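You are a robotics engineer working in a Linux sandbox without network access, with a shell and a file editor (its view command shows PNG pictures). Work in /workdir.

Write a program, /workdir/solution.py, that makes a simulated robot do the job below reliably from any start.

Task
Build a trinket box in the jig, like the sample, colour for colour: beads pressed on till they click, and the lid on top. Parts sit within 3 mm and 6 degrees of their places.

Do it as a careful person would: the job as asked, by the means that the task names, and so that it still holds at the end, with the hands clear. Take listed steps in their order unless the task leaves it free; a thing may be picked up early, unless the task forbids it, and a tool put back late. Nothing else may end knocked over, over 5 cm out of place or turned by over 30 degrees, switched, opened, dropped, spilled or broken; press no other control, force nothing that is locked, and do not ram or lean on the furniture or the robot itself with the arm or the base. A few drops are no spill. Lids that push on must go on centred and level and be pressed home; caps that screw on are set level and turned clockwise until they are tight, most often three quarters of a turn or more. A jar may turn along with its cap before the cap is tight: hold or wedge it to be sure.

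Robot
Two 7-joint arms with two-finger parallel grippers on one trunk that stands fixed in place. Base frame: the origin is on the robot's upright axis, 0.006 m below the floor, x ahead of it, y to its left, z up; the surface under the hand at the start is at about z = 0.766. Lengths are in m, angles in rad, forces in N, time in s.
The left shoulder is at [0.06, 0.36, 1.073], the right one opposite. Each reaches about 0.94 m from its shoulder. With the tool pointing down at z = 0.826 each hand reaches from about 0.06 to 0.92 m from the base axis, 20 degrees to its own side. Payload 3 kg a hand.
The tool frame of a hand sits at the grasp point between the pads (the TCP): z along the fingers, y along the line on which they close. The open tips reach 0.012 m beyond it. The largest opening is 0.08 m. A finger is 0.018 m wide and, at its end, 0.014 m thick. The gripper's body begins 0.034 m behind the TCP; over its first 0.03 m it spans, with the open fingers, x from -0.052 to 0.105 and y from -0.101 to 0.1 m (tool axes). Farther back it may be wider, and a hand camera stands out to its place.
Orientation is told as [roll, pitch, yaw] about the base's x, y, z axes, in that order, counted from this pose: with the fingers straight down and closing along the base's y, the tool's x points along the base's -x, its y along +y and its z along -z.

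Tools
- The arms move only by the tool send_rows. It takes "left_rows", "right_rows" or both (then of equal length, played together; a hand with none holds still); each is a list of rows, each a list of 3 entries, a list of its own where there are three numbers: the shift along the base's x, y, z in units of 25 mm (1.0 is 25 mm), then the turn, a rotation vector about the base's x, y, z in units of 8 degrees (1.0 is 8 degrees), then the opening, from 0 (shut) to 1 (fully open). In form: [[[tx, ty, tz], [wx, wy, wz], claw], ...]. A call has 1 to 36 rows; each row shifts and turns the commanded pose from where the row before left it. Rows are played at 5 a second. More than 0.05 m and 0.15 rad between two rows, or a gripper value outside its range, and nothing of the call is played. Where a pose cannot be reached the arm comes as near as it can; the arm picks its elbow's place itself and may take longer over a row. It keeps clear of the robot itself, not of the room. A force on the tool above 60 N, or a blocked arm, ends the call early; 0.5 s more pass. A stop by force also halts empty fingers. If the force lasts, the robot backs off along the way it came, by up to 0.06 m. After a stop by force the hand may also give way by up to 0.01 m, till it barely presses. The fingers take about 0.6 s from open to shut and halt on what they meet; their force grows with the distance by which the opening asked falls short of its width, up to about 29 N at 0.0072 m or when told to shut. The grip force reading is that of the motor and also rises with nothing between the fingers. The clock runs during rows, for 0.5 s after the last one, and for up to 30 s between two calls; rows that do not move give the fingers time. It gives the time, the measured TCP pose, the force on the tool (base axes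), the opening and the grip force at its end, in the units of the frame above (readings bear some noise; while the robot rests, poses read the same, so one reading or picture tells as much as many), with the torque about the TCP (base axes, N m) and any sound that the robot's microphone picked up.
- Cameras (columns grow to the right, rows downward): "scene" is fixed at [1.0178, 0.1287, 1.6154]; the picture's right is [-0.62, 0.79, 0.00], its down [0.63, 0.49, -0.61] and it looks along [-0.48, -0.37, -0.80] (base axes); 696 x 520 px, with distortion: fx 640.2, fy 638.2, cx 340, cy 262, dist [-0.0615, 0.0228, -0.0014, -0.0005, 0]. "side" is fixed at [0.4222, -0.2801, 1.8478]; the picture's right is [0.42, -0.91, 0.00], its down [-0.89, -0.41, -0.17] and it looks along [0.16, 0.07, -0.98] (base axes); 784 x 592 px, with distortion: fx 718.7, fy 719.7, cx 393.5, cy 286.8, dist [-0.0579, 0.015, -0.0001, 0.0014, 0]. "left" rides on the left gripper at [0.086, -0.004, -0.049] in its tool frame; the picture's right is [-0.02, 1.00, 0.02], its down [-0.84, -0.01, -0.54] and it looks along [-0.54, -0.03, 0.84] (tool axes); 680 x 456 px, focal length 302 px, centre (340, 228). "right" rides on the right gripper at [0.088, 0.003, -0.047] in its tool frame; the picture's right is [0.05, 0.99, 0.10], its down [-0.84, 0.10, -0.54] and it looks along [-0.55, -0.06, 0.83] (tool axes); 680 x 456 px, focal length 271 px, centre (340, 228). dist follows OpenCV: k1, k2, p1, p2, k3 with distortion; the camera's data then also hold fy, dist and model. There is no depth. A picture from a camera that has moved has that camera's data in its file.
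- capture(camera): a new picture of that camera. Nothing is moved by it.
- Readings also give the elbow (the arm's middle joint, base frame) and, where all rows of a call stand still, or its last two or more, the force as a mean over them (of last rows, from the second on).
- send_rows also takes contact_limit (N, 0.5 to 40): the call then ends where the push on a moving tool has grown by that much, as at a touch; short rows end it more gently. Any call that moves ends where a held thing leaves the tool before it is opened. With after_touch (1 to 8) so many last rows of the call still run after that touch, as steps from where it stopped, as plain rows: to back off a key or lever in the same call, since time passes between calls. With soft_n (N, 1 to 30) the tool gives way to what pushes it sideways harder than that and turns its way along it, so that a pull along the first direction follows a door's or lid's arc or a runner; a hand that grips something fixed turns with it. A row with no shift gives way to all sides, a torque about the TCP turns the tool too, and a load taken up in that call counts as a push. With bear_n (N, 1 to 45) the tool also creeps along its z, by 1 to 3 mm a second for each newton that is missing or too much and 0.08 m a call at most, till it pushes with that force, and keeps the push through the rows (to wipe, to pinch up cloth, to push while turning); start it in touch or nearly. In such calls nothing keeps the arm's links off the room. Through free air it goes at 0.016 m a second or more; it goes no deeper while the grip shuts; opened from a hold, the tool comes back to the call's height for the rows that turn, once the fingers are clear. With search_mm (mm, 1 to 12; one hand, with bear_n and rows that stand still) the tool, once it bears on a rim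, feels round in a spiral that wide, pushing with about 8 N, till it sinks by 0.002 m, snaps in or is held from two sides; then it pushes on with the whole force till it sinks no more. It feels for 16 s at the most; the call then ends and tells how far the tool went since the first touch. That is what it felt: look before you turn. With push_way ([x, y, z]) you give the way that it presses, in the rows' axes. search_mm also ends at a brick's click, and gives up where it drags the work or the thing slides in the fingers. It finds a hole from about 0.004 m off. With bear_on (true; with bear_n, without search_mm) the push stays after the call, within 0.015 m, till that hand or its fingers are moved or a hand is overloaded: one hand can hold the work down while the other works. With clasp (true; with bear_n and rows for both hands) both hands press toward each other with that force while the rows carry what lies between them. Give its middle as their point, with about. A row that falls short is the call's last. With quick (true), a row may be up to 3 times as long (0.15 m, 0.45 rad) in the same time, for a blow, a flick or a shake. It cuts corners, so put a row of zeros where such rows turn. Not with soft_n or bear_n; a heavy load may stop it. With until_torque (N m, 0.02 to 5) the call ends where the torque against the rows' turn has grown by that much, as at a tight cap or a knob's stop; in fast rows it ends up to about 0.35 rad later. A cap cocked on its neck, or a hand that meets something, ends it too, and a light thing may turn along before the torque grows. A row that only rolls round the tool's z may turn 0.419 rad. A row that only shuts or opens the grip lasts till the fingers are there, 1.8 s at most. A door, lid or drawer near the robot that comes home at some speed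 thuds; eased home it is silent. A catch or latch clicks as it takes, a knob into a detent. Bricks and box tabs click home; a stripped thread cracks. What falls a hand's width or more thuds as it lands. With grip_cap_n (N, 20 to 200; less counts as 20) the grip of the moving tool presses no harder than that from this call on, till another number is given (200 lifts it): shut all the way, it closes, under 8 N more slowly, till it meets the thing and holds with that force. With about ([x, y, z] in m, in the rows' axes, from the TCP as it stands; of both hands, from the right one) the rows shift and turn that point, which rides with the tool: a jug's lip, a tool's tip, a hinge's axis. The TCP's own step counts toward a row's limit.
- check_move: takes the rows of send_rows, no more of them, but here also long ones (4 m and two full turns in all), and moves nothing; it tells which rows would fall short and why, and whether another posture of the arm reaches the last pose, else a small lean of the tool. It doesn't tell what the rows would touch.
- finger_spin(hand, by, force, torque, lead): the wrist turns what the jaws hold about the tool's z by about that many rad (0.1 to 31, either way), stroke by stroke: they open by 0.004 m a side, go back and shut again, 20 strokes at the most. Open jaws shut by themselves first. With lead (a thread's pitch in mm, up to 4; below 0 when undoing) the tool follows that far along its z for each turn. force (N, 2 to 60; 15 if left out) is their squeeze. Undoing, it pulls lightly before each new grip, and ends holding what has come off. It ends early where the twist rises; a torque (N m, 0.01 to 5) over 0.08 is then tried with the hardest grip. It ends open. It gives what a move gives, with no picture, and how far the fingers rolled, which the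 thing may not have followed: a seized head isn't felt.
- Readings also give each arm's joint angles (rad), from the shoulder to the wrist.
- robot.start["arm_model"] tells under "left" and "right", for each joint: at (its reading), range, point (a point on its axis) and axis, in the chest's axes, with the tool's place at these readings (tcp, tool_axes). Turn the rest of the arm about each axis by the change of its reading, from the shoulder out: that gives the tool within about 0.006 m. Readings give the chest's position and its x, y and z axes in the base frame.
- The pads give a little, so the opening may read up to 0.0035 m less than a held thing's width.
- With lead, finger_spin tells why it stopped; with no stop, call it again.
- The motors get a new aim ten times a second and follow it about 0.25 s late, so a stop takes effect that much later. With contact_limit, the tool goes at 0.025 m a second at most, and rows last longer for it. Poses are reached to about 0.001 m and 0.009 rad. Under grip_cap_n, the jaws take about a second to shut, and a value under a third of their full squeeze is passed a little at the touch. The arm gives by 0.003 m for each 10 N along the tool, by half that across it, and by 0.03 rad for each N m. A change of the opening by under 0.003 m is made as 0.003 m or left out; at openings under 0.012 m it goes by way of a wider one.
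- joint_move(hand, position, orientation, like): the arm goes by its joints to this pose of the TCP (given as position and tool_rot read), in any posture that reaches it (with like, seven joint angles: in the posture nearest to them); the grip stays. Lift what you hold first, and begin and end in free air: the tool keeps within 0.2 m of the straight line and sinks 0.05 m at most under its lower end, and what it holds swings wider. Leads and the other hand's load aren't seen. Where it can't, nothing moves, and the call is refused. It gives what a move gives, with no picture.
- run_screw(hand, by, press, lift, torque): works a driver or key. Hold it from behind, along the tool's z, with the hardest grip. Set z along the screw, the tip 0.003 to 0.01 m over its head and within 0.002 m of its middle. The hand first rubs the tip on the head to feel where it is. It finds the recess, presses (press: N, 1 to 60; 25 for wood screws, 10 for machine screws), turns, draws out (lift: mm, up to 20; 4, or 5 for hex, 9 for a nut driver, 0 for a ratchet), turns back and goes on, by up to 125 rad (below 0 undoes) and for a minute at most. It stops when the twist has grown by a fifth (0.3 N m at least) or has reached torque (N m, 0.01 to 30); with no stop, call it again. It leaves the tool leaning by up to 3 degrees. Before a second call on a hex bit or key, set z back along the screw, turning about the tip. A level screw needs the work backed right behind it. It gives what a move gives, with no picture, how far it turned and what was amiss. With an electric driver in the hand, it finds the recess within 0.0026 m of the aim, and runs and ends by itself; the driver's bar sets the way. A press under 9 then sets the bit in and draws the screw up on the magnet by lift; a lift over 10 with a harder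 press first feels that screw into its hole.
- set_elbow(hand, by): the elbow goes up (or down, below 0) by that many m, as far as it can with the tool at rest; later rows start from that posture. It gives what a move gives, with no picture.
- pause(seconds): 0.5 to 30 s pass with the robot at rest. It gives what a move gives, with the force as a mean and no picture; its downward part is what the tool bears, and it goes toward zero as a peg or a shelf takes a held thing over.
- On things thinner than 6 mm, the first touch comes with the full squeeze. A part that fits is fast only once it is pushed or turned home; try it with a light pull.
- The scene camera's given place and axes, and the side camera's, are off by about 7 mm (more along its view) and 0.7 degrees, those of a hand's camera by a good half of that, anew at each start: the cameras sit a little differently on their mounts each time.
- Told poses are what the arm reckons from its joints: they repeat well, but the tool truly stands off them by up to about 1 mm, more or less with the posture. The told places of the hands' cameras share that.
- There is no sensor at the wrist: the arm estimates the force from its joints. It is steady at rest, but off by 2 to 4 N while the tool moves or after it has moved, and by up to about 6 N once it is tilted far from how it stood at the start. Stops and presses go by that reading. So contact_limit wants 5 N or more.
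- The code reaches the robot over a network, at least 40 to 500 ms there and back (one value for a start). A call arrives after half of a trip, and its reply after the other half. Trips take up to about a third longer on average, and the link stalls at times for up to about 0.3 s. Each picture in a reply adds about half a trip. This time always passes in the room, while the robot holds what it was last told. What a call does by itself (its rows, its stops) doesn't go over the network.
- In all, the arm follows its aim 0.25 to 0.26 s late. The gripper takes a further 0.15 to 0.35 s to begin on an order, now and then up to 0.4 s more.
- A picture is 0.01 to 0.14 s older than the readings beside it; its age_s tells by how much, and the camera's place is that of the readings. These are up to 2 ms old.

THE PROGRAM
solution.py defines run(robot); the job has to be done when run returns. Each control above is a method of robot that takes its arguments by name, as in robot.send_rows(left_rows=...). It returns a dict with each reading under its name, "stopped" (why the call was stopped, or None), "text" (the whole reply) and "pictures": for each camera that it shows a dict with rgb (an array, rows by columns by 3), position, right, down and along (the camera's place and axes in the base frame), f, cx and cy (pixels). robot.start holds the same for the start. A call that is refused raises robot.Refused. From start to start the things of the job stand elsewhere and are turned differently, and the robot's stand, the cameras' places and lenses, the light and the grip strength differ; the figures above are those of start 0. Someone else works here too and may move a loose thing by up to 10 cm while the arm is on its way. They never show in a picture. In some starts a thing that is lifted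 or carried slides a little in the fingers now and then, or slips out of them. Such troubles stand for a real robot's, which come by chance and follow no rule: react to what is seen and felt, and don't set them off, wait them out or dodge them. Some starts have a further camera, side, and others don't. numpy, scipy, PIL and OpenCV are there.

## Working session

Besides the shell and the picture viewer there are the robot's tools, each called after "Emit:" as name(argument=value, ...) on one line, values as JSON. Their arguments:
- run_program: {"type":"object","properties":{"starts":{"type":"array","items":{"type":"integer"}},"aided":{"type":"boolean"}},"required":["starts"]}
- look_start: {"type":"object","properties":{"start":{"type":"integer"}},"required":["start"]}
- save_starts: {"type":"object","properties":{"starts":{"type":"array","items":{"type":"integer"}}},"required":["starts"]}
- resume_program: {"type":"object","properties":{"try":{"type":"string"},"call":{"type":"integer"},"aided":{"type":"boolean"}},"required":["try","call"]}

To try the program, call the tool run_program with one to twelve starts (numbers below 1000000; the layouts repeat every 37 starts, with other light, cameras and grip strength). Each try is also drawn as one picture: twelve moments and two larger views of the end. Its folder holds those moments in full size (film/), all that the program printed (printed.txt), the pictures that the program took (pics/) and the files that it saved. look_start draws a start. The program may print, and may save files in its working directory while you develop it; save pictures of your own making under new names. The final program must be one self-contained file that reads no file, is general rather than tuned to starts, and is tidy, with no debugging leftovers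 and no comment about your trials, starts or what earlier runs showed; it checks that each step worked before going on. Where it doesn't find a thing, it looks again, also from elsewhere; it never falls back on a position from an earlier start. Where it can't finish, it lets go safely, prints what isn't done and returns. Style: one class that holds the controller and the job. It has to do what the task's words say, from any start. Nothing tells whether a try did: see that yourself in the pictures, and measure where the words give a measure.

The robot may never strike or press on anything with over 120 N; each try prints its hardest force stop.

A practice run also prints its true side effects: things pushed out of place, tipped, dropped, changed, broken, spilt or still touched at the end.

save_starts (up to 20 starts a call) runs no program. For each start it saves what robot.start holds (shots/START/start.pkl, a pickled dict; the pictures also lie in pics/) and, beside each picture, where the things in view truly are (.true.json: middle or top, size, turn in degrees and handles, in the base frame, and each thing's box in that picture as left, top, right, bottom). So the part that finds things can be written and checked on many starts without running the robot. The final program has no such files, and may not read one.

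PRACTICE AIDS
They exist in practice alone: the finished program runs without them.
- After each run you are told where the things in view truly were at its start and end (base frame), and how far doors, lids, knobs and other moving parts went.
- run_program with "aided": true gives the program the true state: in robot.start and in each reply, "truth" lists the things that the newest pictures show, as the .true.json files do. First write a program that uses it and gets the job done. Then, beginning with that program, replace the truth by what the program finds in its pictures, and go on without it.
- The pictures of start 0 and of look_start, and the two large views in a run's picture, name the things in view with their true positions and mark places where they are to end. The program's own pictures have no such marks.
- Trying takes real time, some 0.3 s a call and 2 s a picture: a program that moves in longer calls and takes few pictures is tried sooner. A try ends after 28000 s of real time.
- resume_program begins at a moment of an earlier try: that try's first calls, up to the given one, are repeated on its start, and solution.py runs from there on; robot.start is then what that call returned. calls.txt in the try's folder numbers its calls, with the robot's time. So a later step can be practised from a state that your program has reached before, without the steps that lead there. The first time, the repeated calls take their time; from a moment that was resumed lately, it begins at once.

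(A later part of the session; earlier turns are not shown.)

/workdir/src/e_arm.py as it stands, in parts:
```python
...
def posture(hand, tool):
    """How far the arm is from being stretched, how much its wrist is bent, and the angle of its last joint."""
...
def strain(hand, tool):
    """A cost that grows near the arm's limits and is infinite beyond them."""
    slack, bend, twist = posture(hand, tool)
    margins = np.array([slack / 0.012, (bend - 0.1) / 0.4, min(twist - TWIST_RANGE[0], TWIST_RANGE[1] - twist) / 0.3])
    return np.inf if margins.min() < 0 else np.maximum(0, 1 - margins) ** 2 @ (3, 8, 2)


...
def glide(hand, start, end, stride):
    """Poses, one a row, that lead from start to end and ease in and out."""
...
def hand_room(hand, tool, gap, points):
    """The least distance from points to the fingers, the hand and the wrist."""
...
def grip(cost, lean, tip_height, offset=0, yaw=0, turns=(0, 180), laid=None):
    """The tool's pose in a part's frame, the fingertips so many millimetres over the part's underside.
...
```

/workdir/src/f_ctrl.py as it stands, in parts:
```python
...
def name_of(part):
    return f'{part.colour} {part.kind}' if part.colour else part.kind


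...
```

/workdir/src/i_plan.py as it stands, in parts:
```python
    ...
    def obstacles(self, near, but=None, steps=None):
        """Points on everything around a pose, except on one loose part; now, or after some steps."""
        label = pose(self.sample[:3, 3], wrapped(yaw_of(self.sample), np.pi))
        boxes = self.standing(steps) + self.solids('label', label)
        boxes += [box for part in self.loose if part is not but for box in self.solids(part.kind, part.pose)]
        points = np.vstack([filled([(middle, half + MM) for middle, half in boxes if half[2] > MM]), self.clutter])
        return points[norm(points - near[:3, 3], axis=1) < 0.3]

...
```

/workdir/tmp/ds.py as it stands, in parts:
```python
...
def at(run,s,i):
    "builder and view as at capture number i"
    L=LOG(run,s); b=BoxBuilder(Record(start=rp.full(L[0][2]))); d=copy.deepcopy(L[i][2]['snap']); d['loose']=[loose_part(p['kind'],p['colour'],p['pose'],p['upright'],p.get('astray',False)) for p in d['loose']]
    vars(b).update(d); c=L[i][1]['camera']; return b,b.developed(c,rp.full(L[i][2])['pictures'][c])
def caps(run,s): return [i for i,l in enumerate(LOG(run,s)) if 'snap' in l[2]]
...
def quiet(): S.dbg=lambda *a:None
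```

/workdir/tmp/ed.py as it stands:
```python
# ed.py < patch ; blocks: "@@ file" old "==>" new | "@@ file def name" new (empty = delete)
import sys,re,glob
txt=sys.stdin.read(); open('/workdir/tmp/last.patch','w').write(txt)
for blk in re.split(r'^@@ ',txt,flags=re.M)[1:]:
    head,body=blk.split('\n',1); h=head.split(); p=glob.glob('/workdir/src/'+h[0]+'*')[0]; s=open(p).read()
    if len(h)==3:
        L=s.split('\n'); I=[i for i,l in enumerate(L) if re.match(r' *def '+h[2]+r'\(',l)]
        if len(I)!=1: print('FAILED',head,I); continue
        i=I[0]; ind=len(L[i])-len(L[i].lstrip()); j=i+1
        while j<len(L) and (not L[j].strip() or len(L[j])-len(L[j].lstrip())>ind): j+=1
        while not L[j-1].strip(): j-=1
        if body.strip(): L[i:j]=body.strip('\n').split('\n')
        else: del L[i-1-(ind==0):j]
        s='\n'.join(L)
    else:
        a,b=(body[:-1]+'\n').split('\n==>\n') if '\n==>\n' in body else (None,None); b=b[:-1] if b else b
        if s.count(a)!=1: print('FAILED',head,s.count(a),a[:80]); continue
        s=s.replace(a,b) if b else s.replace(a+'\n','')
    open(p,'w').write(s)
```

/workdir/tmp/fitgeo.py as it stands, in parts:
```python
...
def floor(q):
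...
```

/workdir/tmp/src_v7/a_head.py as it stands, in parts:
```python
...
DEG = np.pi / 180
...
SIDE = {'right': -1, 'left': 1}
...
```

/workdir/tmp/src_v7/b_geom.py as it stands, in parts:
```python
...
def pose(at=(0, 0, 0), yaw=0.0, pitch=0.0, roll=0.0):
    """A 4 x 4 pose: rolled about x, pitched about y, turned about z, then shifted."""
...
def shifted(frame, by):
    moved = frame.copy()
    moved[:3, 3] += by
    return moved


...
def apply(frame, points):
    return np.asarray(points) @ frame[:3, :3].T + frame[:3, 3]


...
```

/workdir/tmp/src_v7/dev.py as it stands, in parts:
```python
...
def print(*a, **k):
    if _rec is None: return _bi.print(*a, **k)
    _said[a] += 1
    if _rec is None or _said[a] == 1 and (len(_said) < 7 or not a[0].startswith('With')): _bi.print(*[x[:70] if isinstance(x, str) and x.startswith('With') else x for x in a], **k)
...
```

Emit:
run_program(starts=[91,92,93,94,95,96,97,98,111,112,113,114], aided=true)

```text
start 91: the program ran to its end; ended at 1669 s after 691 calls; force stops 0; side effects: none; picture: runs/025_start91/film.png
truly, at the start (base frame, m): purple drilled bar middle [0.679, 0.201, 0.766], turned -152.0 degrees; purple drilled bar middle [0.876, -0.122, 0.766], turned -17.0 degrees; plain drilled bar middle [0.888, -0.213, 0.766], turned 45.0 degrees; plain drilled bar middle [0.805, 0.236, 0.766], turned 6.0 degrees; green drilled bar middle [0.799, 0.185, 0.766], turned -19.0 degrees; green drilled bar middle [0.819, -0.313, 0.766], turned 147.0 degrees; pink drilled bar middle [0.688, -0.015, 0.766], turned -91.0 degrees; pink drilled bar middle [0.763, -0.151, 0.766], turned 103.0 degrees; knobbed stick lid middle [0.694, -0.229, 0.775], turned -88.0 degrees; corner bead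 middle [0.716, 0.088, 0.768], turned 130.0 degrees; corner bead middle [0.726, 0.142, 0.768], turned -122.0 degrees; corner bead middle [0.622, 0.256, 0.768], turned -100.0 degrees; corner bead middle [0.812, 0.091, 0.768], turned 56.0 degrees; dowelled stick floor middle [0.829, -0.007, 0.797], turned -85.0 degrees; sample trinket box middle [0.758, 0.334, 0.807], turned -73.0 degrees
truly, at the end (base frame, m): purple drilled bar middle [0.782, -0.012, 0.783], turned -84.0 degrees; purple drilled bar middle [0.876, -0.003, 0.783], turned 96.0 degrees; plain drilled bar middle [0.833, -0.054, 0.795], turned 6.0 degrees; plain drilled bar middle [0.824, 0.039, 0.795], turned 6.0 degrees; green drilled bar middle [0.876, -0.003, 0.807], turned 96.0 degrees; green drilled bar middle [0.782, -0.012, 0.807], turned 96.0 degrees; pink drilled bar middle [0.825, 0.039, 0.819], turned -174.0 degrees; pink drilled bar middle [0.834, -0.054, 0.819], turned -174.0 degrees; knobbed stick lid middle [0.83, -0.007, 0.834], turned 96.0 degrees; corner bead middle [0.881, -0.05, 0.834], turned -28.0 degrees; corner bead middle [0.787, -0.059, 0.834], turned -137.0 degrees; corner bead middle [0.777, 0.035, 0.834], turned 26.0 degrees; corner bead middle [0.871, 0.044, 0.834], turned 126.0 degrees
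With the purple bar: the right arm was stopped: dropped.
With the plain bar: the bar is not as it was.
With the green bar: the right arm was stopped: dropped.
With the bead: the right arm was stopped: dropped.
With the bead: the bead slipped out.
With the bead: the left arm was stopped: dropped.
All parts are in their places.
real 1969 cpu 171

start 92: the program ran to its end; ended at 1084 s after 508 calls; force stops 0; side effects: none; picture: runs/025_start92/film.png
truly, at the start (base frame, m): purple drilled bar middle [0.518, -0.246, 0.756], turned 77.0 degrees; purple drilled bar middle [0.655, 0.09, 0.756], turned -179.0 degrees; plain drilled bar middle [0.706, 0.033, 0.756], turned -3.0 degrees; plain drilled bar middle [0.741, -0.226, 0.756], turned 10.0 degrees; green drilled bar middle [0.641, -0.362, 0.756], turned 8.0 degrees; green drilled bar middle [0.541, -0.02, 0.756], turned 172.0 degrees; pink drilled bar middle [0.683, -0.058, 0.756], turned -179.0 degrees; pink drilled bar middle [0.611, -0.459, 0.756], turned -62.0 degrees; knobbed stick lid middle [0.724, -0.51, 0.764], turned 3.0 degrees; corner bead middle [0.597, 0.045, 0.758], turned 34.0 degrees; corner bead middle [0.548, -0.074, 0.758], turned 51.0 degrees; corner bead middle [0.501, -0.09, 0.758], turned -81.0 degrees; corner bead middle [0.491, -0.187, 0.758], turned 75.0 degrees; sample trinket box middle [0.63, 0.192, 0.795], turned -81.0 degrees; dowelled stick floor middle [0.659, -0.149, 0.786], turned -91.0 degrees
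truly, at the end (base frame, m): purple drilled bar middle [0.705, -0.149, 0.772], turned 90.0 degrees; purple drilled bar middle [0.616, -0.148, 0.772], turned 90.0 degrees; plain drilled bar middle [0.661, -0.104, 0.783], turned 180.0 degrees; plain drilled bar middle [0.66, -0.193, 0.783], turned 179.0 degrees; green drilled bar middle [0.616, -0.148, 0.794], turned 90.0 degrees; green drilled bar middle [0.705, -0.149, 0.794], turned -90.0 degrees; pink drilled bar middle [0.661, -0.105, 0.806], turned 180.0 degrees; pink drilled bar middle [0.66, -0.193, 0.806], turned 0.0 degrees; knobbed stick lid middle [0.661, -0.148, 0.82], turned 89.0 degrees; corner bead middle [0.704, -0.193, 0.82], turned 5.0 degrees; corner bead middle [0.705, -0.105, 0.82], turned 179.0 degrees; corner bead middle [0.616, -0.104, 0.82], turned -144.0 degrees; corner bead middle [0.615, -0.193, 0.82], turned 152.0 degrees; cotton rag middle [0.638, 0.438, 0.751], its own corners [[0.481, 0.559, 0.752], [0.512, 0.301, 0.753], [0.777, 0.326, 0.751], [0.746, 0.584, 0.753]], 100% lying open; sample trinket box middle [0.63, 0.192, 0.795], turned -81.0 degrees
With the plain bar: the bar is not as it was.
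With the green bar: the right arm was stopped: dropped.
With the pink bar: the right arm was stopped: dropped.
With the bead: the left arm was stopped: dropped.
All parts are in their places.
real 1303 cpu 122

start 93: the program ran to its end; ended at 998 s after 459 calls; force stops 0; side effects: none; picture: runs/025_start93/film.png
truly, at the start (base frame, m): purple drilled bar middle [0.787, -0.444, 0.761], turned -14.0 degrees; purple drilled bar middle [0.646, -0.532, 0.761], turned 127.0 degrees; plain drilled bar middle [0.784, -0.572, 0.761], turned -72.0 degrees; plain drilled bar middle [0.8, -0.33, 0.761], turned 13.0 degrees; green drilled bar middle [0.766, -0.069, 0.761], turned 7.0 degrees; green drilled bar middle [0.829, -0.016, 0.761], turned 177.0 degrees; pink drilled bar middle [0.659, -0.257, 0.761], turned 53.0 degrees; pink drilled bar middle [0.801, 0.028, 0.761], turned 13.0 degrees; knobbed stick lid middle [0.632, -0.399, 0.77], turned -93.0 degrees; corner bead middle [0.659, 0.019, 0.763], turned -37.0 degrees; corner bead middle [0.681, -0.054, 0.763], turned -77.0 degrees; corner bead middle [0.694, -0.12, 0.763], turned 125.0 degrees; corner bead middle [0.726, 0.0, 0.763], turned 31.0 degrees; sample trinket box middle [0.782, 0.136, 0.802], turned -91.0 degrees
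truly, at the end (base frame, m): purple drilled bar middle [0.836, -0.215, 0.778], turned -93.0 degrees; purple drilled bar middle [0.742, -0.21, 0.778], turned 86.0 degrees; plain drilled bar middle [0.792, -0.165, 0.79], turned 177.0 degrees; plain drilled bar middle [0.787, -0.259, 0.79], turned -3.0 degrees; green drilled bar middle [0.836, -0.215, 0.802], turned 87.0 degrees; green drilled bar middle [0.742, -0.209, 0.802], turned 87.0 degrees; pink drilled bar middle [0.787, -0.26, 0.814], turned -3.0 degrees; pink drilled bar middle [0.792, -0.166, 0.814], turned -3.0 degrees; knobbed stick lid middle [0.79, -0.213, 0.829], turned 87.0 degrees; corner bead middle [0.745, -0.163, 0.829], turned 141.0 degrees; corner bead middle [0.874, -0.229, 0.764], turned -53.0 degrees; corner bead middle [0.839, -0.168, 0.829], turned -97.0 degrees; corner bead middle [0.833, -0.262, 0.829], turned -9.0 degrees
With the plain bar: the bar is not as it was.
With the pink bar: the left arm was stopped: dropped.
With the bead: the right arm was stopped: dropped.
With the bead: no bead can be taken.
Not done: the box lacks bead.
real 1228 cpu 119

start 94: the program ran to its end; ended at 1006 s after 470 calls; force stops 0; side effects: none; picture: runs/025_start94/film.png
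truly, at the start (base frame, m): purple drilled bar middle [0.63, -0.09, 0.771], turned 32.0 degrees; purple drilled bar middle [0.812, -0.254, 0.771], turned 32.0 degrees; plain drilled bar middle [0.847, -0.441, 0.771], turned 38.0 degrees; plain drilled bar middle [0.799, -0.326, 0.771], turned 3.0 degrees; green drilled bar middle [0.662, 0.04, 0.771], turned 65.0 degrees; green drilled bar middle [0.768, 0.046, 0.771], turned -50.0 degrees; pink drilled bar middle [0.758, 0.172, 0.771], turned 10.0 degrees; pink drilled bar middle [0.824, -0.175, 0.771], turned 174.0 degrees; knobbed stick lid middle [0.62, -0.286, 0.779], turned -96.0 degrees; corner bead middle [0.62, 0.03, 0.773], turned -167.0 degrees; corner bead middle [0.594, 0.124, 0.773], turned -92.0 degrees; corner bead middle [0.676, -0.198, 0.773], turned -42.0 degrees; corner bead middle [0.737, 0.01, 0.773], turned -46.0 degrees; sample trinket box middle [0.728, 0.273, 0.81], turned -64.0 degrees
truly, at the end (base frame, m): purple drilled bar middle [0.81, -0.082, 0.787], turned 90.0 degrees; purple drilled bar middle [0.721, -0.081, 0.787], turned 90.0 degrees; plain drilled bar middle [0.766, -0.037, 0.798], turned 0.0 degrees; plain drilled bar middle [0.766, -0.126, 0.798], turned 0.0 degrees; green drilled bar middle [0.811, -0.082, 0.81], turned -90.0 degrees; green drilled bar middle [0.721, -0.081, 0.81], turned -90.0 degrees; pink drilled bar middle [0.766, -0.037, 0.821], turned -180.0 degrees; pink drilled bar middle [0.766, -0.127, 0.821], turned 0.0 degrees; knobbed stick lid middle [0.766, -0.083, 0.836], turned -90.0 degrees; corner bead middle [0.721, -0.037, 0.835], turned 24.0 degrees; corner bead middle [0.721, -0.126, 0.835], turned 68.0 degrees; corner bead middle [0.81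, -0.127, 0.835], turned 159.0 degrees; corner bead middle [0.811, -0.037, 0.835], turned 44.0 degrees
With the purple bar: the bar is not as it was.
With the purple bar: the right arm was stopped: dropped.
With the lid: the right arm was stopped: dropped.
All parts are in their places.
real 1286 cpu 106

start 95: the program ran to its end; ended at 1039 s after 456 calls; force stops 0; side effects: tb bead3 on the floor; picture: runs/025_start95/film.png
truly, at the start (base frame, m): purple drilled bar middle [0.643, -0.091, 0.766], turned 7.0 degrees; purple drilled bar middle [0.743, -0.339, 0.766], turned 48.0 degrees; plain drilled bar middle [0.602, -0.369, 0.766], turned -1.0 degrees; plain drilled bar middle [0.521, 0.001, 0.766], turned 112.0 degrees; green drilled bar middle [0.56, -0.195, 0.766], turned -104.0 degrees; green drilled bar middle [0.731, -0.512, 0.766], turned 148.0 degrees; pink drilled bar middle [0.689, -0.03, 0.766], turned 3.0 degrees; pink drilled bar middle [0.626, -0.558, 0.766], turned 97.0 degrees; knobbed stick lid middle [0.553, -0.455, 0.774], turned 80.0 degrees; corner bead middle [0.561, -0.312, 0.768], turned 13.0 degrees; corner bead middle [0.525, -0.07, 0.768], turned -103.0 degrees; corner bead middle [0.515, -0.31, 0.768], turned -104.0 degrees; corner bead middle [0.509, -0.201, 0.768], turned -162.0 degrees; sample trinket box middle [0.648, 0.121, 0.804], turned -36.0 degrees; dowelled stick floor middle [0.664, -0.229, 0.795], turned -94.0 degrees; wood chip middle [0.84, -0.621, 0.838], turned -119.0 degrees
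truly, at the end (base frame, m): purple drilled bar middle [0.709, -0.231, 0.782], turned 87.0 degrees; purple drilled bar middle [0.62, -0.226, 0.782], turned -94.0 degrees; plain drilled bar middle [0.667, -0.184, 0.793], turned 177.0 degrees; plain drilled bar middle [0.662, -0.273, 0.793], turned -3.0 degrees; green drilled bar middle [0.62, -0.226, 0.804], turned -93.0 degrees; green drilled bar middle [0.709, -0.231, 0.804], turned -93.0 degrees; pink drilled bar middle [0.667, -0.184, 0.815], turned -3.0 degrees; pink drilled bar middle [0.662, -0.273, 0.815], turned 177.0 degrees; knobbed stick lid middle [0.664, -0.228, 0.83], turned 87.0 degrees; corner bead middle [0.706, -0.276, 0.83], turned 7.0 degrees; corner bead middle [0.711, -0.186, 0.83], turned 71.0 degrees; corner bead middle [0.622, -0.181, 0.83], turned 142.0 degrees; corner bead middle [0.242, 0.543, 0.008], turned -46.0 degrees; cotton rag middle [0.674, 0.359, 0.761], its own corners [[0.523, 0.488, 0.761], [0.541, 0.228, 0.762], [0.806, 0.24, 0.761], [0.789, 0.499, 0.762]], 100% lying open; dowelled stick floor middle [0.664, -0.228, 0.795], turned -93.0 degrees
With the green bar: the right arm was stopped: dropped.
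With the pink bar: the right arm was stopped: dropped.
With the bead: the left arm was stopped: dropped.
With the bead: no bead can be taken.
With the lid: the right arm was stopped: dropped.
Not done: the box lacks bead.
real 1228 cpu 147

start 96: the program ran to its end; ended at 880 s after 427 calls; force stops 0; side effects: none; picture: runs/025_start96/film.png
truly, at the start (base frame, m): purple drilled bar middle [0.556, 0.005, 0.772], turned -106.0 degrees; purple drilled bar middle [0.648, -0.306, 0.772], turned -168.0 degrees; plain drilled bar middle [0.702, -0.063, 0.772], turned -160.0 degrees; plain drilled bar middle [0.648, -0.464, 0.772], turned -127.0 degrees; green drilled bar middle [0.66, 0.055, 0.772], turned -162.0 degrees; green drilled bar middle [0.66, -0.26, 0.772], turned -161.0 degrees; pink drilled bar middle [0.702, -0.35, 0.772], turned 159.0 degrees; pink drilled bar middle [0.65, 0.098, 0.772], turned -179.0 degrees; knobbed stick lid middle [0.776, -0.478, 0.781], turned 36.0 degrees; corner bead middle [0.588, -0.061, 0.774], turned -126.0 degrees; corner bead middle [0.556, -0.095, 0.774], turned -106.0 degrees; corner bead middle [0.701, 0.006, 0.774], turned 12.0 degrees; corner bead middle [0.571, -0.355, 0.774], turned -163.0 degrees; sample trinket box middle [0.692, 0.184, 0.812], turned -95.0 degrees; dowelled stick floor middle [0.719, -0.165, 0.803], turned -91.0 degrees; pen stand with a star middle [0.914, -0.135, 0.806], turned -149.0 degrees
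truly, at the end (base frame, m): purple drilled bar middle [0.673, -0.165, 0.789], turned -90.0 degrees; purple drilled bar middle [0.765, -0.164, 0.789], turned -90.0 degrees; plain drilled bar middle [0.719, -0.118, 0.801], turned -179.0 degrees; plain drilled bar middle [0.72, -0.21, 0.801], turned -179.0 degrees; green drilled bar middle [0.673, -0.165, 0.812], turned 90.0 degrees; green drilled bar middle [0.765, -0.164, 0.812], turned 91.0 degrees; pink drilled bar middle [0.72, -0.21, 0.824], turned 0.0 degrees; pink drilled bar middle [0.719, -0.118, 0.824], turned 1.0 degrees; knobbed stick lid middle [0.72, -0.164, 0.839], turned 91.0 degrees; corner bead middle [0.766, -0.21, 0.839], turned 54.0 degrees; corner bead middle [0.672, -0.118, 0.839], turned 65.0 degrees; corner bead middle [0.765, -0.118, 0.839], turned -14.0 degrees; corner bead middle [0.673, -0.211, 0.839], turned -126.0 degrees; cotton rag middle [0.699, 0.423, 0.767], its own corners [[0.541, 0.544, 0.768], [0.573, 0.286, 0.768], [0.837, 0.311, 0.767], [0.807, 0.568, 0.768]], 100% lying open
With the pink bar: the right arm was stopped: dropped.
With the bead: the right arm was stopped: dropped.
With the bead: the left arm was stopped: dropped.
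With the lid: the right arm was stopped: dropped.
With the lid: the lid is not as it was.
All parts are in their places.
real 1123 cpu 99

start 97: the program ran to its end; ended at 1052 s after 506 calls; force stops 0; side effects: none; picture: runs/025_start97/film.png
truly, at the start (base frame, m): purple drilled bar middle [0.629, 0.044, 0.765], turned -173.0 degrees; purple drilled bar middle [0.677, -0.475, 0.765], turned -8.0 degrees; plain drilled bar middle [0.672, -0.415, 0.765], turned -178.0 degrees; plain drilled bar middle [0.76, -0.045, 0.765], turned 174.0 degrees; green drilled bar middle [0.692, 0.001, 0.765], turned -178.0 degrees; green drilled bar middle [0.746, -0.284, 0.765], turned -6.0 degrees; pink drilled bar middle [0.591, -0.143, 0.765], turned -26.0 degrees; pink drilled bar middle [0.715, -0.373, 0.765], turned 15.0 degrees; knobbed stick lid middle [0.608, -0.313, 0.774], turned -95.0 degrees; corner bead middle [0.58, -0.056, 0.768], turned -87.0 degrees; corner bead middle [0.558, 0.008, 0.768], turned 1.0 degrees; corner bead middle [0.532, -0.272, 0.768], turned 79.0 degrees; corner bead middle [0.565, -0.192, 0.768], turned -160.0 degrees; sample trinket box middle [0.671, 0.152, 0.804], turned -87.0 degrees; dowelled stick floor middle [0.714, -0.186, 0.795], turned -86.0 degrees; cotton rag middle [0.652, 0.399, 0.761], its own corners [[0.486, 0.508, 0.761], [0.536, 0.253, 0.762], [0.798, 0.297, 0.76], [0.749, 0.552, 0.762]], 100% lying open
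truly, at the end (base frame, m): purple drilled bar middle [0.669, -0.189, 0.782], turned 94.0 degrees; purple drilled bar middle [0.758, -0.182, 0.782], turned -86.0 degrees; plain drilled bar middle [0.717, -0.23, 0.793], turned 4.0 degrees; plain drilled bar middle [0.711, -0.141, 0.793], turned -176.0 degrees; green drilled bar middle [0.67, -0.189, 0.804], turned -86.0 degrees; green drilled bar middle [0.759, -0.182, 0.804], turned -86.0 degrees; pink drilled bar middle [0.711, -0.141, 0.815], turned 4.0 degrees; pink drilled bar middle [0.717, -0.23, 0.815], turned 4.0 degrees; knobbed stick lid middle [0.714, -0.186, 0.83], turned 95.0 degrees; corner bead middle [0.755, -0.138, 0.83], turned 97.0 degrees; corner bead middle [0.666, -0.144, 0.83], turned -143.0 degrees; corner bead middle [0.672, -0.233, 0.83], turned 170.0 degrees; corner bead middle [0.761, -0.227, 0.83], turned 115.0 degrees; cotton rag middle [0.652, 0.399, 0.761], its own corners [[0.486, 0.508, 0.761], [0.536, 0.253, 0.762], [0.798, 0.297, 0.76], [0.749, 0.552, 0.762]], 100% lying open
With the purple bar: the right arm was stopped: dropped.
With the bead: the right arm was stopped: dropped.
With the bead: the left arm was stopped: dropped.
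With the lid: the right arm was stopped: dropped.
All parts are in their places.
real 1351 cpu 112

start 98: the program ran to its end; ended at 1178 s after 497 calls; force stops 0; side effects: none; picture: runs/025_start98/film.png
truly, at the start (base frame, m): purple drilled bar middle [0.637, -0.435, 0.766], turned 153.0 degrees; purple drilled bar middle [0.675, -0.31, 0.766], turned -116.0 degrees; plain drilled bar middle [0.784, -0.521, 0.766], turned 14.0 degrees; plain drilled bar middle [0.64, -0.096, 0.766], turned -92.0 degrees; green drilled bar middle [0.818, -0.123, 0.766], turned -169.0 degrees; green drilled bar middle [0.72, -0.045, 0.766], turned -172.0 degrees; pink drilled bar middle [0.786, -0.392, 0.766], turned 157.0 degrees; pink drilled bar middle [0.78, -0.174, 0.766], turned -12.0 degrees; knobbed stick lid middle [0.648, -0.552, 0.775], turned -169.0 degrees; corner bead middle [0.682, -0.214, 0.769], turned 125.0 degrees; corner bead middle [0.639, -0.183, 0.769], turned 124.0 degrees; corner bead middle [0.685, -0.132, 0.769], turned -44.0 degrees; corner bead middle [0.727, -0.097, 0.769], turned -65.0 degrees; sample trinket box middle [0.798, 0.089, 0.805], turned -99.0 degrees; dowelled stick floor middle [0.784, -0.263, 0.796], turned -95.0 degrees
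truly, at the end (base frame, m): purple drilled bar middle [0.827, -0.268, 0.783], turned -95.0 degrees; purple drilled bar middle [0.739, -0.26, 0.783], turned -95.0 degrees; plain drilled bar middle [0.779, -0.308, 0.794], turned -5.0 degrees; plain drilled bar middle [0.787, -0.22, 0.794], turned 175.0 degrees; green drilled bar middle [0.739, -0.26, 0.805], turned 85.0 degrees; green drilled bar middle [0.827, -0.268, 0.805], turned -95.0 degrees; pink drilled bar middle [0.779, -0.309, 0.816], turned 175.0 degrees; pink drilled bar middle [0.787, -0.22, 0.816], turned 175.0 degrees; knobbed stick lid middle [0.783, -0.265, 0.831], turned -95.0 degrees; corner bead middle [0.832, -0.224, 0.831], turned -24.0 degrees; corner bead middle [0.824, -0.312, 0.831], turned 137.0 degrees; corner bead middle [0.743, -0.216, 0.831], turned 16.0 degrees; corner bead middle [0.735, -0.304, 0.831], turned 66.0 degrees
With the green bar: the right arm was stopped: dropped.
With the pink bar: the right arm was stopped: dropped.
With the bead: the right arm was stopped: dropped.
With the lid: the right arm was stopped: dropped.
All parts are in their places.
real 1462 cpu 101

start 111: the program ran to its end; ended at 1307 s after 590 calls; force stops 0; side effects: none; picture: runs/025_start111/film.png
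truly, at the start (base frame, m): purple drilled bar middle [0.688, -0.041, 0.772], turned -12.0 degrees; purple drilled bar middle [0.5, -0.196, 0.772], turned 96.0 degrees; plain drilled bar middle [0.701, -0.136, 0.772], turned -170.0 degrees; plain drilled bar middle [0.656, 0.011, 0.772], turned -6.0 degrees; green drilled bar middle [0.63, -0.076, 0.772], turned 3.0 degrees; green drilled bar middle [0.648, -0.588, 0.772], turned 141.0 degrees; pink drilled bar middle [0.651, -0.354, 0.772], turned 155.0 degrees; pink drilled bar middle [0.665, -0.435, 0.772], turned -55.0 degrees; knobbed stick lid middle [0.511, -0.418, 0.781], turned -124.0 degrees; corner bead middle [0.54, -0.233, 0.774], turned 179.0 degrees; corner bead middle [0.547, -0.026, 0.774], turned 99.0 degrees; corner bead middle [0.52, -0.291, 0.774], turned -55.0 degrees; corner bead middle [0.536, -0.141, 0.774], turned -99.0 degrees; dowelled stick floor middle [0.642, -0.235, 0.804], turned -95.0 degrees; sample trinket box middle [0.637, 0.111, 0.814], turned -89.0 degrees; wood chip middle [0.805, -0.632, 0.844], turned -120.0 degrees
truly, at the end (base frame, m): purple drilled bar middle [0.689, -0.24, 0.79], turned -95.0 degrees; purple drilled bar middle [0.593, -0.231, 0.79], turned 85.0 degrees; plain drilled bar middle [0.637, -0.283, 0.802], turned 175.0 degrees; plain drilled bar middle [0.646, -0.188, 0.802], turned 175.0 degrees; green drilled bar middle [0.689, -0.24, 0.813], turned 85.0 degrees; green drilled bar middle [0.593, -0.231, 0.813], turned 85.0 degrees; pink drilled bar middle [0.646, -0.188, 0.825], turned 175.0 degrees; pink drilled bar middle [0.637, -0.284, 0.825], turned 175.0 degrees; knobbed stick lid middle [0.641, -0.235, 0.841], turned -95.0 degrees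; corner bead middle [0.598, -0.184, 0.841], turned 6.0 degrees; corner bead middle [0.693, -0.192, 0.841], turned -83.0 degrees; corner bead middle [0.589, -0.279, 0.841], turned 110.0 degrees; corner bead middle [0.684, -0.288, 0.841], turned -99.0 degrees; cotton rag middle [0.671, 0.352, 0.767], its own corners [[0.525, 0.486, 0.767], [0.534, 0.226, 0.768], [0.8, 0.229, 0.766], [0.791, 0.488, 0.768]], 100% lying open; dowelled stick floor middle [0.641, -0.236, 0.804], turned -95.0 degrees
With the purple bar: the right arm was stopped: dropped.
With the plain bar: the bar is not as it was.
With the plain bar: the right arm was stopped: dropped.
With the green bar: the right arm was stopped: dropped.
With the bead: the right arm was stopped: dropped.
With the bead: the left arm was stopped: dropped.
All parts are in their places.
real 1555 cpu 145

start 112: the program ran to its end; ended at 1244 s after 517 calls; force stops 0; side effects: none; picture: runs/025_start112/film.png
truly, at the start (base frame, m): purple drilled bar middle [0.748, -0.034, 0.756], turned -12.0 degrees; purple drilled bar middle [0.737, -0.512, 0.756], turned -59.0 degrees; plain drilled bar middle [0.562, -0.375, 0.756], turned -170.0 degrees; plain drilled bar middle [0.601, -0.014, 0.756], turned 14.0 degrees; green drilled bar middle [0.748, -0.093, 0.756], turned -15.0 degrees; green drilled bar middle [0.576, -0.172, 0.756], turned 79.0 degrees; pink drilled bar middle [0.628, 0.023, 0.756], turned 14.0 degrees; pink drilled bar middle [0.639, -0.325, 0.756], turned 176.0 degrees; knobbed stick lid middle [0.606, -0.499, 0.764], turned -142.0 degrees; corner bead middle [0.664, -0.101, 0.758], turned 85.0 degrees; corner bead middle [0.661, -0.28, 0.758], turned -165.0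 degrees; corner bead middle [0.545, -0.25, 0.758], turned -132.0 degrees; corner bead middle [0.549, -0.138, 0.758], turned -171.0 degrees; sample trinket box middle [0.707, 0.149, 0.795], turned -99.0 degrees; dowelled stick floor middle [0.708, -0.196, 0.786], turned -96.0 degrees; cotton rag middle [0.746, 0.391, 0.751], its own corners [[0.601, 0.527, 0.752], [0.607, 0.267, 0.752], [0.872, 0.266, 0.751], [0.867, 0.525, 0.752]], 100% lying open
truly, at the end (base frame, m): purple drilled bar middle [0.753, -0.2, 0.773], turned 83.0 degrees; purple drilled bar middle [0.662, -0.19, 0.773], turned -97.0 degrees; plain drilled bar middle [0.702, -0.24, 0.784], turned 173.0 degrees; plain drilled bar middle [0.713, -0.15, 0.784], turned 173.0 degrees; green drilled bar middle [0.663, -0.189, 0.795], turned -97.0 degrees; green drilled bar middle [0.753, -0.2, 0.795], turned 83.0 degrees; pink drilled bar middle [0.702, -0.24, 0.807], turned -7.0 degrees; pink drilled bar middle [0.713, -0.15, 0.807], turned -7.0 degrees; knobbed stick lid middle [0.708, -0.195, 0.822], turned 83.0 degrees; corner bead middle [0.758, -0.155, 0.821], turned -13.0 degrees; corner bead middle [0.747, -0.245, 0.821], turned -85.0 degrees; corner bead middle [0.657, -0.235, 0.821], turned -146.0 degrees; corner bead middle [0.668, -0.145, 0.821], turned 169.0 degrees
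With the green bar: the right arm was stopped: dropped.
With the pink bar: the right arm was stopped: dropped.
With the bead: the bead is not as it was.
With the bead: the left arm was stopped: dropped.
With the bead: the right arm was stopped: dropped.
With the lid: the right arm was stopped: dropped.
All parts are in their places.
real 1465 cpu 138

start 113: the program ran to its end; ended at 1072 s after 506 calls; force stops 0; side effects: none; picture: runs/025_start113/film.png
truly, at the start (base frame, m): purple drilled bar middle [0.751, -0.23, 0.77], turned 19.0 degrees; purple drilled bar middle [0.767, -0.011, 0.77], turned 133.0 degrees; plain drilled bar middle [0.82, -0.342, 0.77], turned -118.0 degrees; plain drilled bar middle [0.794, -0.527, 0.77], turned -71.0 degrees; green drilled bar middle [0.617, -0.067, 0.77], turned 57.0 degrees; green drilled bar middle [0.678, -0.072, 0.77], turned 85.0 degrees; pink drilled bar middle [0.708, 0.043, 0.77], turned 25.0 degrees; pink drilled bar middle [0.7, -0.469, 0.77], turned 3.0 degrees; knobbed stick lid middle [0.647, -0.35, 0.779], turned -104.0 degrees; corner bead middle [0.598, 0.086, 0.772], turned -90.0 degrees; corner bead middle [0.617, 0.05, 0.772], turned 16.0 degrees; corner bead middle [0.737, -0.35, 0.772], turned 55.0 degrees; corner bead middle [0.676, -0.222, 0.772], turned 60.0 degrees; sample trinket box middle [0.733, 0.214, 0.809], turned -85.0 degrees; dowelled stick floor middle [0.774, -0.134, 0.8], turned -87.0 degrees
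truly, at the end (base frame, m): purple drilled bar middle [0.728, -0.135, 0.787], turned -88.0 degrees; purple drilled bar middle [0.818, -0.132, 0.787], turned -88.0 degrees; plain drilled bar middle [0.775, -0.178, 0.798], turned -178.0 degrees; plain drilled bar middle [0.772, -0.089, 0.798], turned -178.0 degrees; green drilled bar middle [0.729, -0.135, 0.809], turned 92.0 degrees; green drilled bar middle [0.818, -0.132, 0.809], turned -88.0 degrees; pink drilled bar middle [0.775, -0.179, 0.82], turned 2.0 degrees; pink drilled bar middle [0.772, -0.089, 0.82], turned -178.0 degrees; knobbed stick lid middle [0.773, -0.134, 0.835], turned -88.0 degrees; corner bead middle [0.73, -0.18, 0.835], turned 77.0 degrees; corner bead middle [0.727, -0.091, 0.835], turned 70.0 degrees; corner bead middle [0.82, -0.177, 0.835], turned -73.0 degrees; corner bead middle [0.817, -0.087, 0.835], turned 115.0 degrees; cotton rag middle [0.712, 0.451, 0.765], its own corners [[0.547, 0.561, 0.766], [0.596, 0.305, 0.767], [0.858, 0.349, 0.765], [0.809, 0.604, 0.767]], 100% lying open
With the purple bar: the right arm was stopped: dropped.
With the green bar: the right arm was stopped: dropped.
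With the pink bar: the right arm was stopped: dropped.
With the bead: the right arm was stopped: dropped.
All parts are in their places.
real 1328 cpu 101

start 114: the program ran to its end; ended at 1020 s after 470 calls; force stops 0; side effects: none; picture: runs/025_start114/film.png
truly, at the start (base frame, m): purple drilled bar middle [0.857, -0.041, 0.762], turned -25.0 degrees; purple drilled bar middle [0.607, -0.395, 0.762], turned 72.0 degrees; plain drilled bar middle [0.682, -0.153, 0.762], turned 31.0 degrees; plain drilled bar middle [0.664, -0.265, 0.762], turned -157.0 degrees; green drilled bar middle [0.76, -0.491, 0.762], turned -146.0 degrees; green drilled bar middle [0.774, -0.319, 0.762], turned 171.0 degrees; pink drilled bar middle [0.708, -0.045, 0.762], turned -121.0 degrees; pink drilled bar middle [0.782, -0.366, 0.762], turned -1.0 degrees; knobbed stick lid middle [0.675, -0.434, 0.771], turned -119.0 degrees; corner bead middle [0.739, 0.052, 0.764], turned 179.0 degrees; corner bead middle [0.762, -0.036, 0.764], turned 39.0 degrees; corner bead middle [0.651, -0.027, 0.764], turned -53.0 degrees; corner bead middle [0.705, 0.044, 0.764], turned -9.0 degrees; sample trinket box middle [0.801, 0.158, 0.802], turned -132.0 degrees; dowelled stick floor middle [0.8, -0.189, 0.793], turned -96.0 degrees; cotton rag middle [0.837, 0.398, 0.757], its own corners [[0.692, 0.534, 0.758], [0.699, 0.274, 0.758], [0.964, 0.273, 0.757], [0.959, 0.532, 0.758]], 100% lying open
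truly, at the end (base frame, m): purple drilled bar middle [0.754, -0.183, 0.779], turned -97.0 degrees; purple drilled bar middle [0.846, -0.194, 0.779], turned -97.0 degrees; plain drilled bar middle [0.806, -0.142, 0.791], turned -6.0 degrees; plain drilled bar middle [0.795, -0.234, 0.791], turned 173.0 degrees; green drilled bar middle [0.754, -0.183, 0.802], turned -97.0 degrees; green drilled bar middle [0.846, -0.193, 0.802], turned 83.0 degrees; pink drilled bar middle [0.806, -0.142, 0.814], turned 173.0 degrees; pink drilled bar middle [0.795, -0.234, 0.814], turned -7.0 degrees; knobbed stick lid middle [0.8, -0.188, 0.829], turned -97.0 degrees; corner bead middle [0.748, -0.229, 0.829], turned 124.0 degrees; corner bead middle [0.852, -0.148, 0.829], turned -72.0 degrees; corner bead middle [0.841, -0.24, 0.829], turned -37.0 degrees; corner bead middle [0.759, -0.137, 0.829], turned -39.0 degrees
With the purple bar: the right arm was stopped: dropped.
With the plain bar: the right arm was stopped: dropped.
With the bead: the right arm was stopped: stopped in row 32 (right han
With the bead: the right arm was stopped: dropped.
With the lid: the right arm was stopped: dropped.
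All parts are in their places.
real 1211 cpu 114
```

```bash
cd /workdir/tmp; cat ev.sh; sh ev.sh 25 93 | tail -22 | cut -c1-170; echo; sh ev.sh 25 95 | grep -B3 -A3 "DROP.*bead" | cut -c1-170; cat ds.py
```

```text
#!/bin/bash
# ev.sh run start [from] [to] : main events
grep -E "plan|MISHAP|DROP|stray|hole|unwound" /workdir/runs/$(printf %03d $1)_start$2/dbg.txt | awk -F'[][]' -v a=${3:-0} -v b=${4:-99999} '$2>=a && $2<=b' | sed -E 's/([0-9]\.[0-9]{3})[0-9]+/\1/g; s/True/T/g; s/False/F/g; s/, /,/g; s/the (right|left) arm was stopped: //' | grep -v "MISHAP dropped" | cut -c1-110
[177] plan 5 green bar fit right (10,2,8,0) 0.5 [0.803,-0.063] T F F
[198] plan 6 pink bar fit right (0,2,8,0) 0.0 [0.658,-0.257] T F F
[219] unwound None [-0.082,-0.663,-0.103,2.813,-0.075,0.991,-0.122]
[221] plan 7 pink bar lay left (30,2,30,0) 11.6 [0.800,0.027] T F F
[231] DROP 7 pink bar [-39.0,226.0,53.0]
[237] plan 7 pink bar fit left (38,2,30,0) 3.0 [0.793,0.033] T F F
[267] hole 0.020 0.959 [-0.306,-0.941,0.139]
[267] plan 8 bead fit right (8,2,0,0) 0.0 [0.693,-0.120] T F F
[277] DROP 8 bead [-96.0,87.0,49.0]
[293] hole 0.015 0.961 [-0.984,0.103,0.139]
[293] plan 8 bead fit right (8,2,0,0) 0.0 [0.696,-0.119] T F F
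[330] hole 0.086 0.963 [-0.904,0.402,-0.139]
[330] plan 9 bead fit right (0,2,0,0) 0.0 [0.680,-0.054] T F F
[341] DROP 9 bead [60.0,-1.0,104.0]
[365] hole 0.091 0.921 [-0.801,-0.582,0.139]
[365] plan 9 bead fit right (0,2,0,0) 0.0 [0.725,0.000] T F F
[404] hole -0.0 0.905 [0.990,0.0,0.139]
[404] plan 10 bead fit right (0,2,0,0) 0.0 [0.658,0.019] T F F
[432] MISHAP no bead can be taken
[435] MISHAP no bead can be taken
[437] plan 11 lid fit right (10,14,0,30) 0.0 [0.631,-0.398] T F F
[458] unwound None [-0.086,-0.66,-0.099,2.808,-0.075,0.995,-0.127]

[289] plan 9 bead fit right (8,2,0,0) 0.8 [0.562,-0.311] T F F
[327] hole -0.0 0.979 [0.990,0.0,0.139]
[327] plan 10 bead fit left (0,2,0,0) 0.0 [0.508,-0.201] T F F
[337] DROP 10 bead [-53.0,42.0,103.0]
[353] stray bead None 0.416 [0.622,-0.170,0.750] 55.239 0.0
[362] stray bead None 0.456 [0.717,-0.292,0.759] 8.964 0.0
[370] stray bead None 0.576 [0.715,-0.290,0.764] 19.251 0.0
import sys,time,pickle; sys.path.insert(0,'/workdir'); sys.path.insert(0,'/workdir/tmp')
import tr, rp; import solution as S; from solution import *
cv2.setNumThreads(1)
np.set_printoptions(precision=2,suppress=True,linewidth=200)
ALL=(0,1,3,4,6,8,10,11,12,13,17,19)
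def ds(s):
    r=rp.Replay((6,s)); b=BoxBuilder(r); cal=pickle.load(open(f'/workdir/tmp/cal{s}.pkl','rb'))
    for h in SIDE: b.mount[h]=cal[h][0]
    _,b.jig,b.scale=cal['right']; b.floor=b.jig; b.table=b.jig[2,3]
    caps=[(k['camera'],rp.full(o)['pictures'][k['camera']]) for n,k,o in r.L if n=='capture']
    V=[b.developed(c,p) for c,p in caps]
    return b,V
import copy,os
_LC={}
def LOG(run,s):
    if (run,s) not in _LC: _LC[run,s]=rp.log((run,s))
    return _LC[run,s]
def at(run,s,i):
    "builder and view as at capture number i"
    L=LOG(run,s); b=BoxBuilder(Record(start=rp.full(L[0][2]))); d=copy.deepcopy(L[i][2]['snap']); d['loose']=[loose_part(p['kind'],p['colour'],p['pose'],p['upright'],p.get('astray',False)) for p in d['loose']]
    vars(b).update(d); c=L[i][1]['camera']; return b,b.developed(c,rp.full(L[i][2])['pictures'][c])
def caps(run,s): return [i for i,l in enumerate(LOG(run,s)) if 'snap' in l[2]]
def overlay(v,items,size=None,centre=None,z=3):
    "items: (drawing, drawing->world)"
    im=cv2.resize(np.clip(v.rgb[:,:,::-1],0,255).astype(np.uint8),None,fx=z,fy=z,interpolation=cv2.INTER_CUBIC); A=[]
    for (d,T),col in zip(items,[(255,0,0),(0,0,255),(0,255,255)]*9):
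        P,_=visible_edges(v,d,inv(v.frame)@T,1.5); uv=project(v,apply(T,P)); A.append(uv)
        for u in uv: cv2.circle(im,tuple(((u+0.5)*z-0.5).round().astype(int).tolist()),1,col,-1)
    if size:
        c=(np.vstack(A).mean(0) if centre is None else np.array(centre))*z; im=cv2.getRectSubPix(im,(int(size[0]*z),int(size[1]*z)),tuple(map(float,c)))
    return im
def sheet(ims,cols):
    ims=list(ims)
    while len(ims)%cols: ims.append(ims[0]*0)
    cv2.imwrite('/workdir/tmp/m.png',np.vstack([np.hstack(ims[i:i+cols]) for i in range(0,len(ims),cols)]))
def quiet(): S.dbg=lambda *a:None
```

```bash
cd /workdir/tmp && cat > t50.py <<'E'
from ds import *
quiet()
C=caps(25,93); i=[c for c in C if c<=432][-1]; print(i,[c for c in C if 340<c<365])
b,v=at(25,93,i)
for p in b.loose: print(name_of(p),apply(inv(b.jig),p.pose[:3,3])*1000,p.upright,p.astray)
p=[p for p in b.loose if p.kind=='bead'][0]
print(len(b.built))
pts=b.obstacles(p.pose,p)
for name,P in (('all',pts),):
  res=[]
  for hand in SIDE:
    for lean in (-30,-15,0,15,30,45):
      for roll in (-30,-20,-10,0,10,20,30):
        for yaw in range(0,360,15):
          for tip in (2,7.5):
            g=grip(0,lean,tip); spot=g.tool[:3,3]
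            tool=pose(p.pose[:3,3],yaw*DEG)@pose(spot,0,0,roll*DEG)@shifted(g.tool,-spot)
            st=strain(hand,tool)
            res.append((hand_room(hand,tool,0.022,P)*1000,st,posture(hand,tool)[0]*1000,hand,lean,roll,yaw,tip))
  for r in sorted([r for r in res if r[1]<np.inf],reverse=True)[:5]: print(np.round(r[:3],1),r[3:])
  print()
  for r in sorted([r for r in res if r[0]>0.5],key=lambda r:-r[2])[:5]: print(np.round(r[:3],1),r[3:])
E
python3 t50.py
```

```text
423 [345, 347, 349, 351, 353, 355, 357, 359, 361, 363]
bead [ 84.5  -11.63   0.  ] False False
lid [-147.66 -195.36   -0.07] True False
10
[ 0.   9.1 61.5] ('right', 30, 20, 210, 7.5)
[ 0.   7.9 61.5] ('right', -30, -20, 30, 7.5)
[ 0.   7.5 61.1] ('right', 45, 30, 180, 7.5)
[ 0.   7.2 58.5] ('right', 30, 20, 240, 7.5)
[ 0.   7.2 59.3] ('right', 15, 30, 255, 7.5)

[  0.6   inf -59. ] ('right', 15, 10, 345, 7.5)
[  2.    inf -69.4] ('right', 15, 20, 0, 7.5)
[  2.    inf -69.7] ('right', 15, 30, 0, 7.5)
[  1.8   inf -70.1] ('right', 15, 20, 0, 2)
[  3.    inf -71.6] ('right', 15, 10, 0, 7.5)
```

View /workdir/runs/025_start93/film.png

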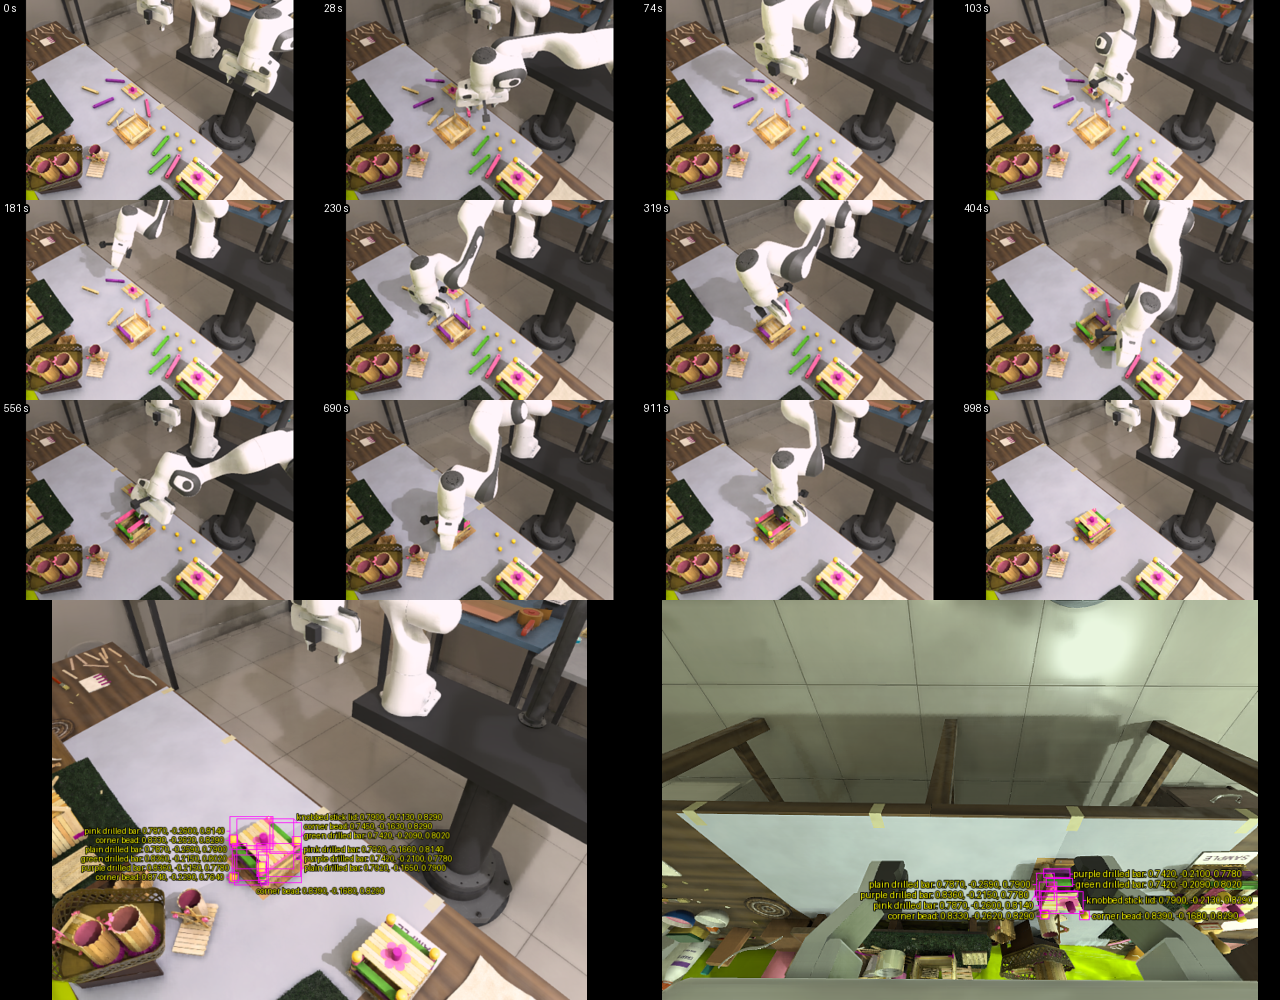

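```bash
cd /workdir && python3 tmp/ed.py <<'E'
@@ j_ def round_the_box
    def round_the_box(self, hand, to):
        """Poses that lead a bead to its corner round the front: no hand could fetch it from in or behind the box."""
        start, end = (np.angle(complex(*(self.floor - tool)[:2, 3])) for tool in (self.aim[hand], to))
        straight, count = glide(hand, self.aim[hand], to, 0.01), int(abs(end - start) / (50 * DEG))
        poses = []
        for share in np.arange(1, count + 1) / (count + 0.7):
            tool = straight[int(share * len(straight))].copy()
            tool[:3, 3] = apply(pose(self.floor[:3, 3], start + share * (end - start)), (-0.11, 0, 0))
            poses.append(tool)
        return poses
E
./build.sh src/dev.py
```

```text
(no output)
```

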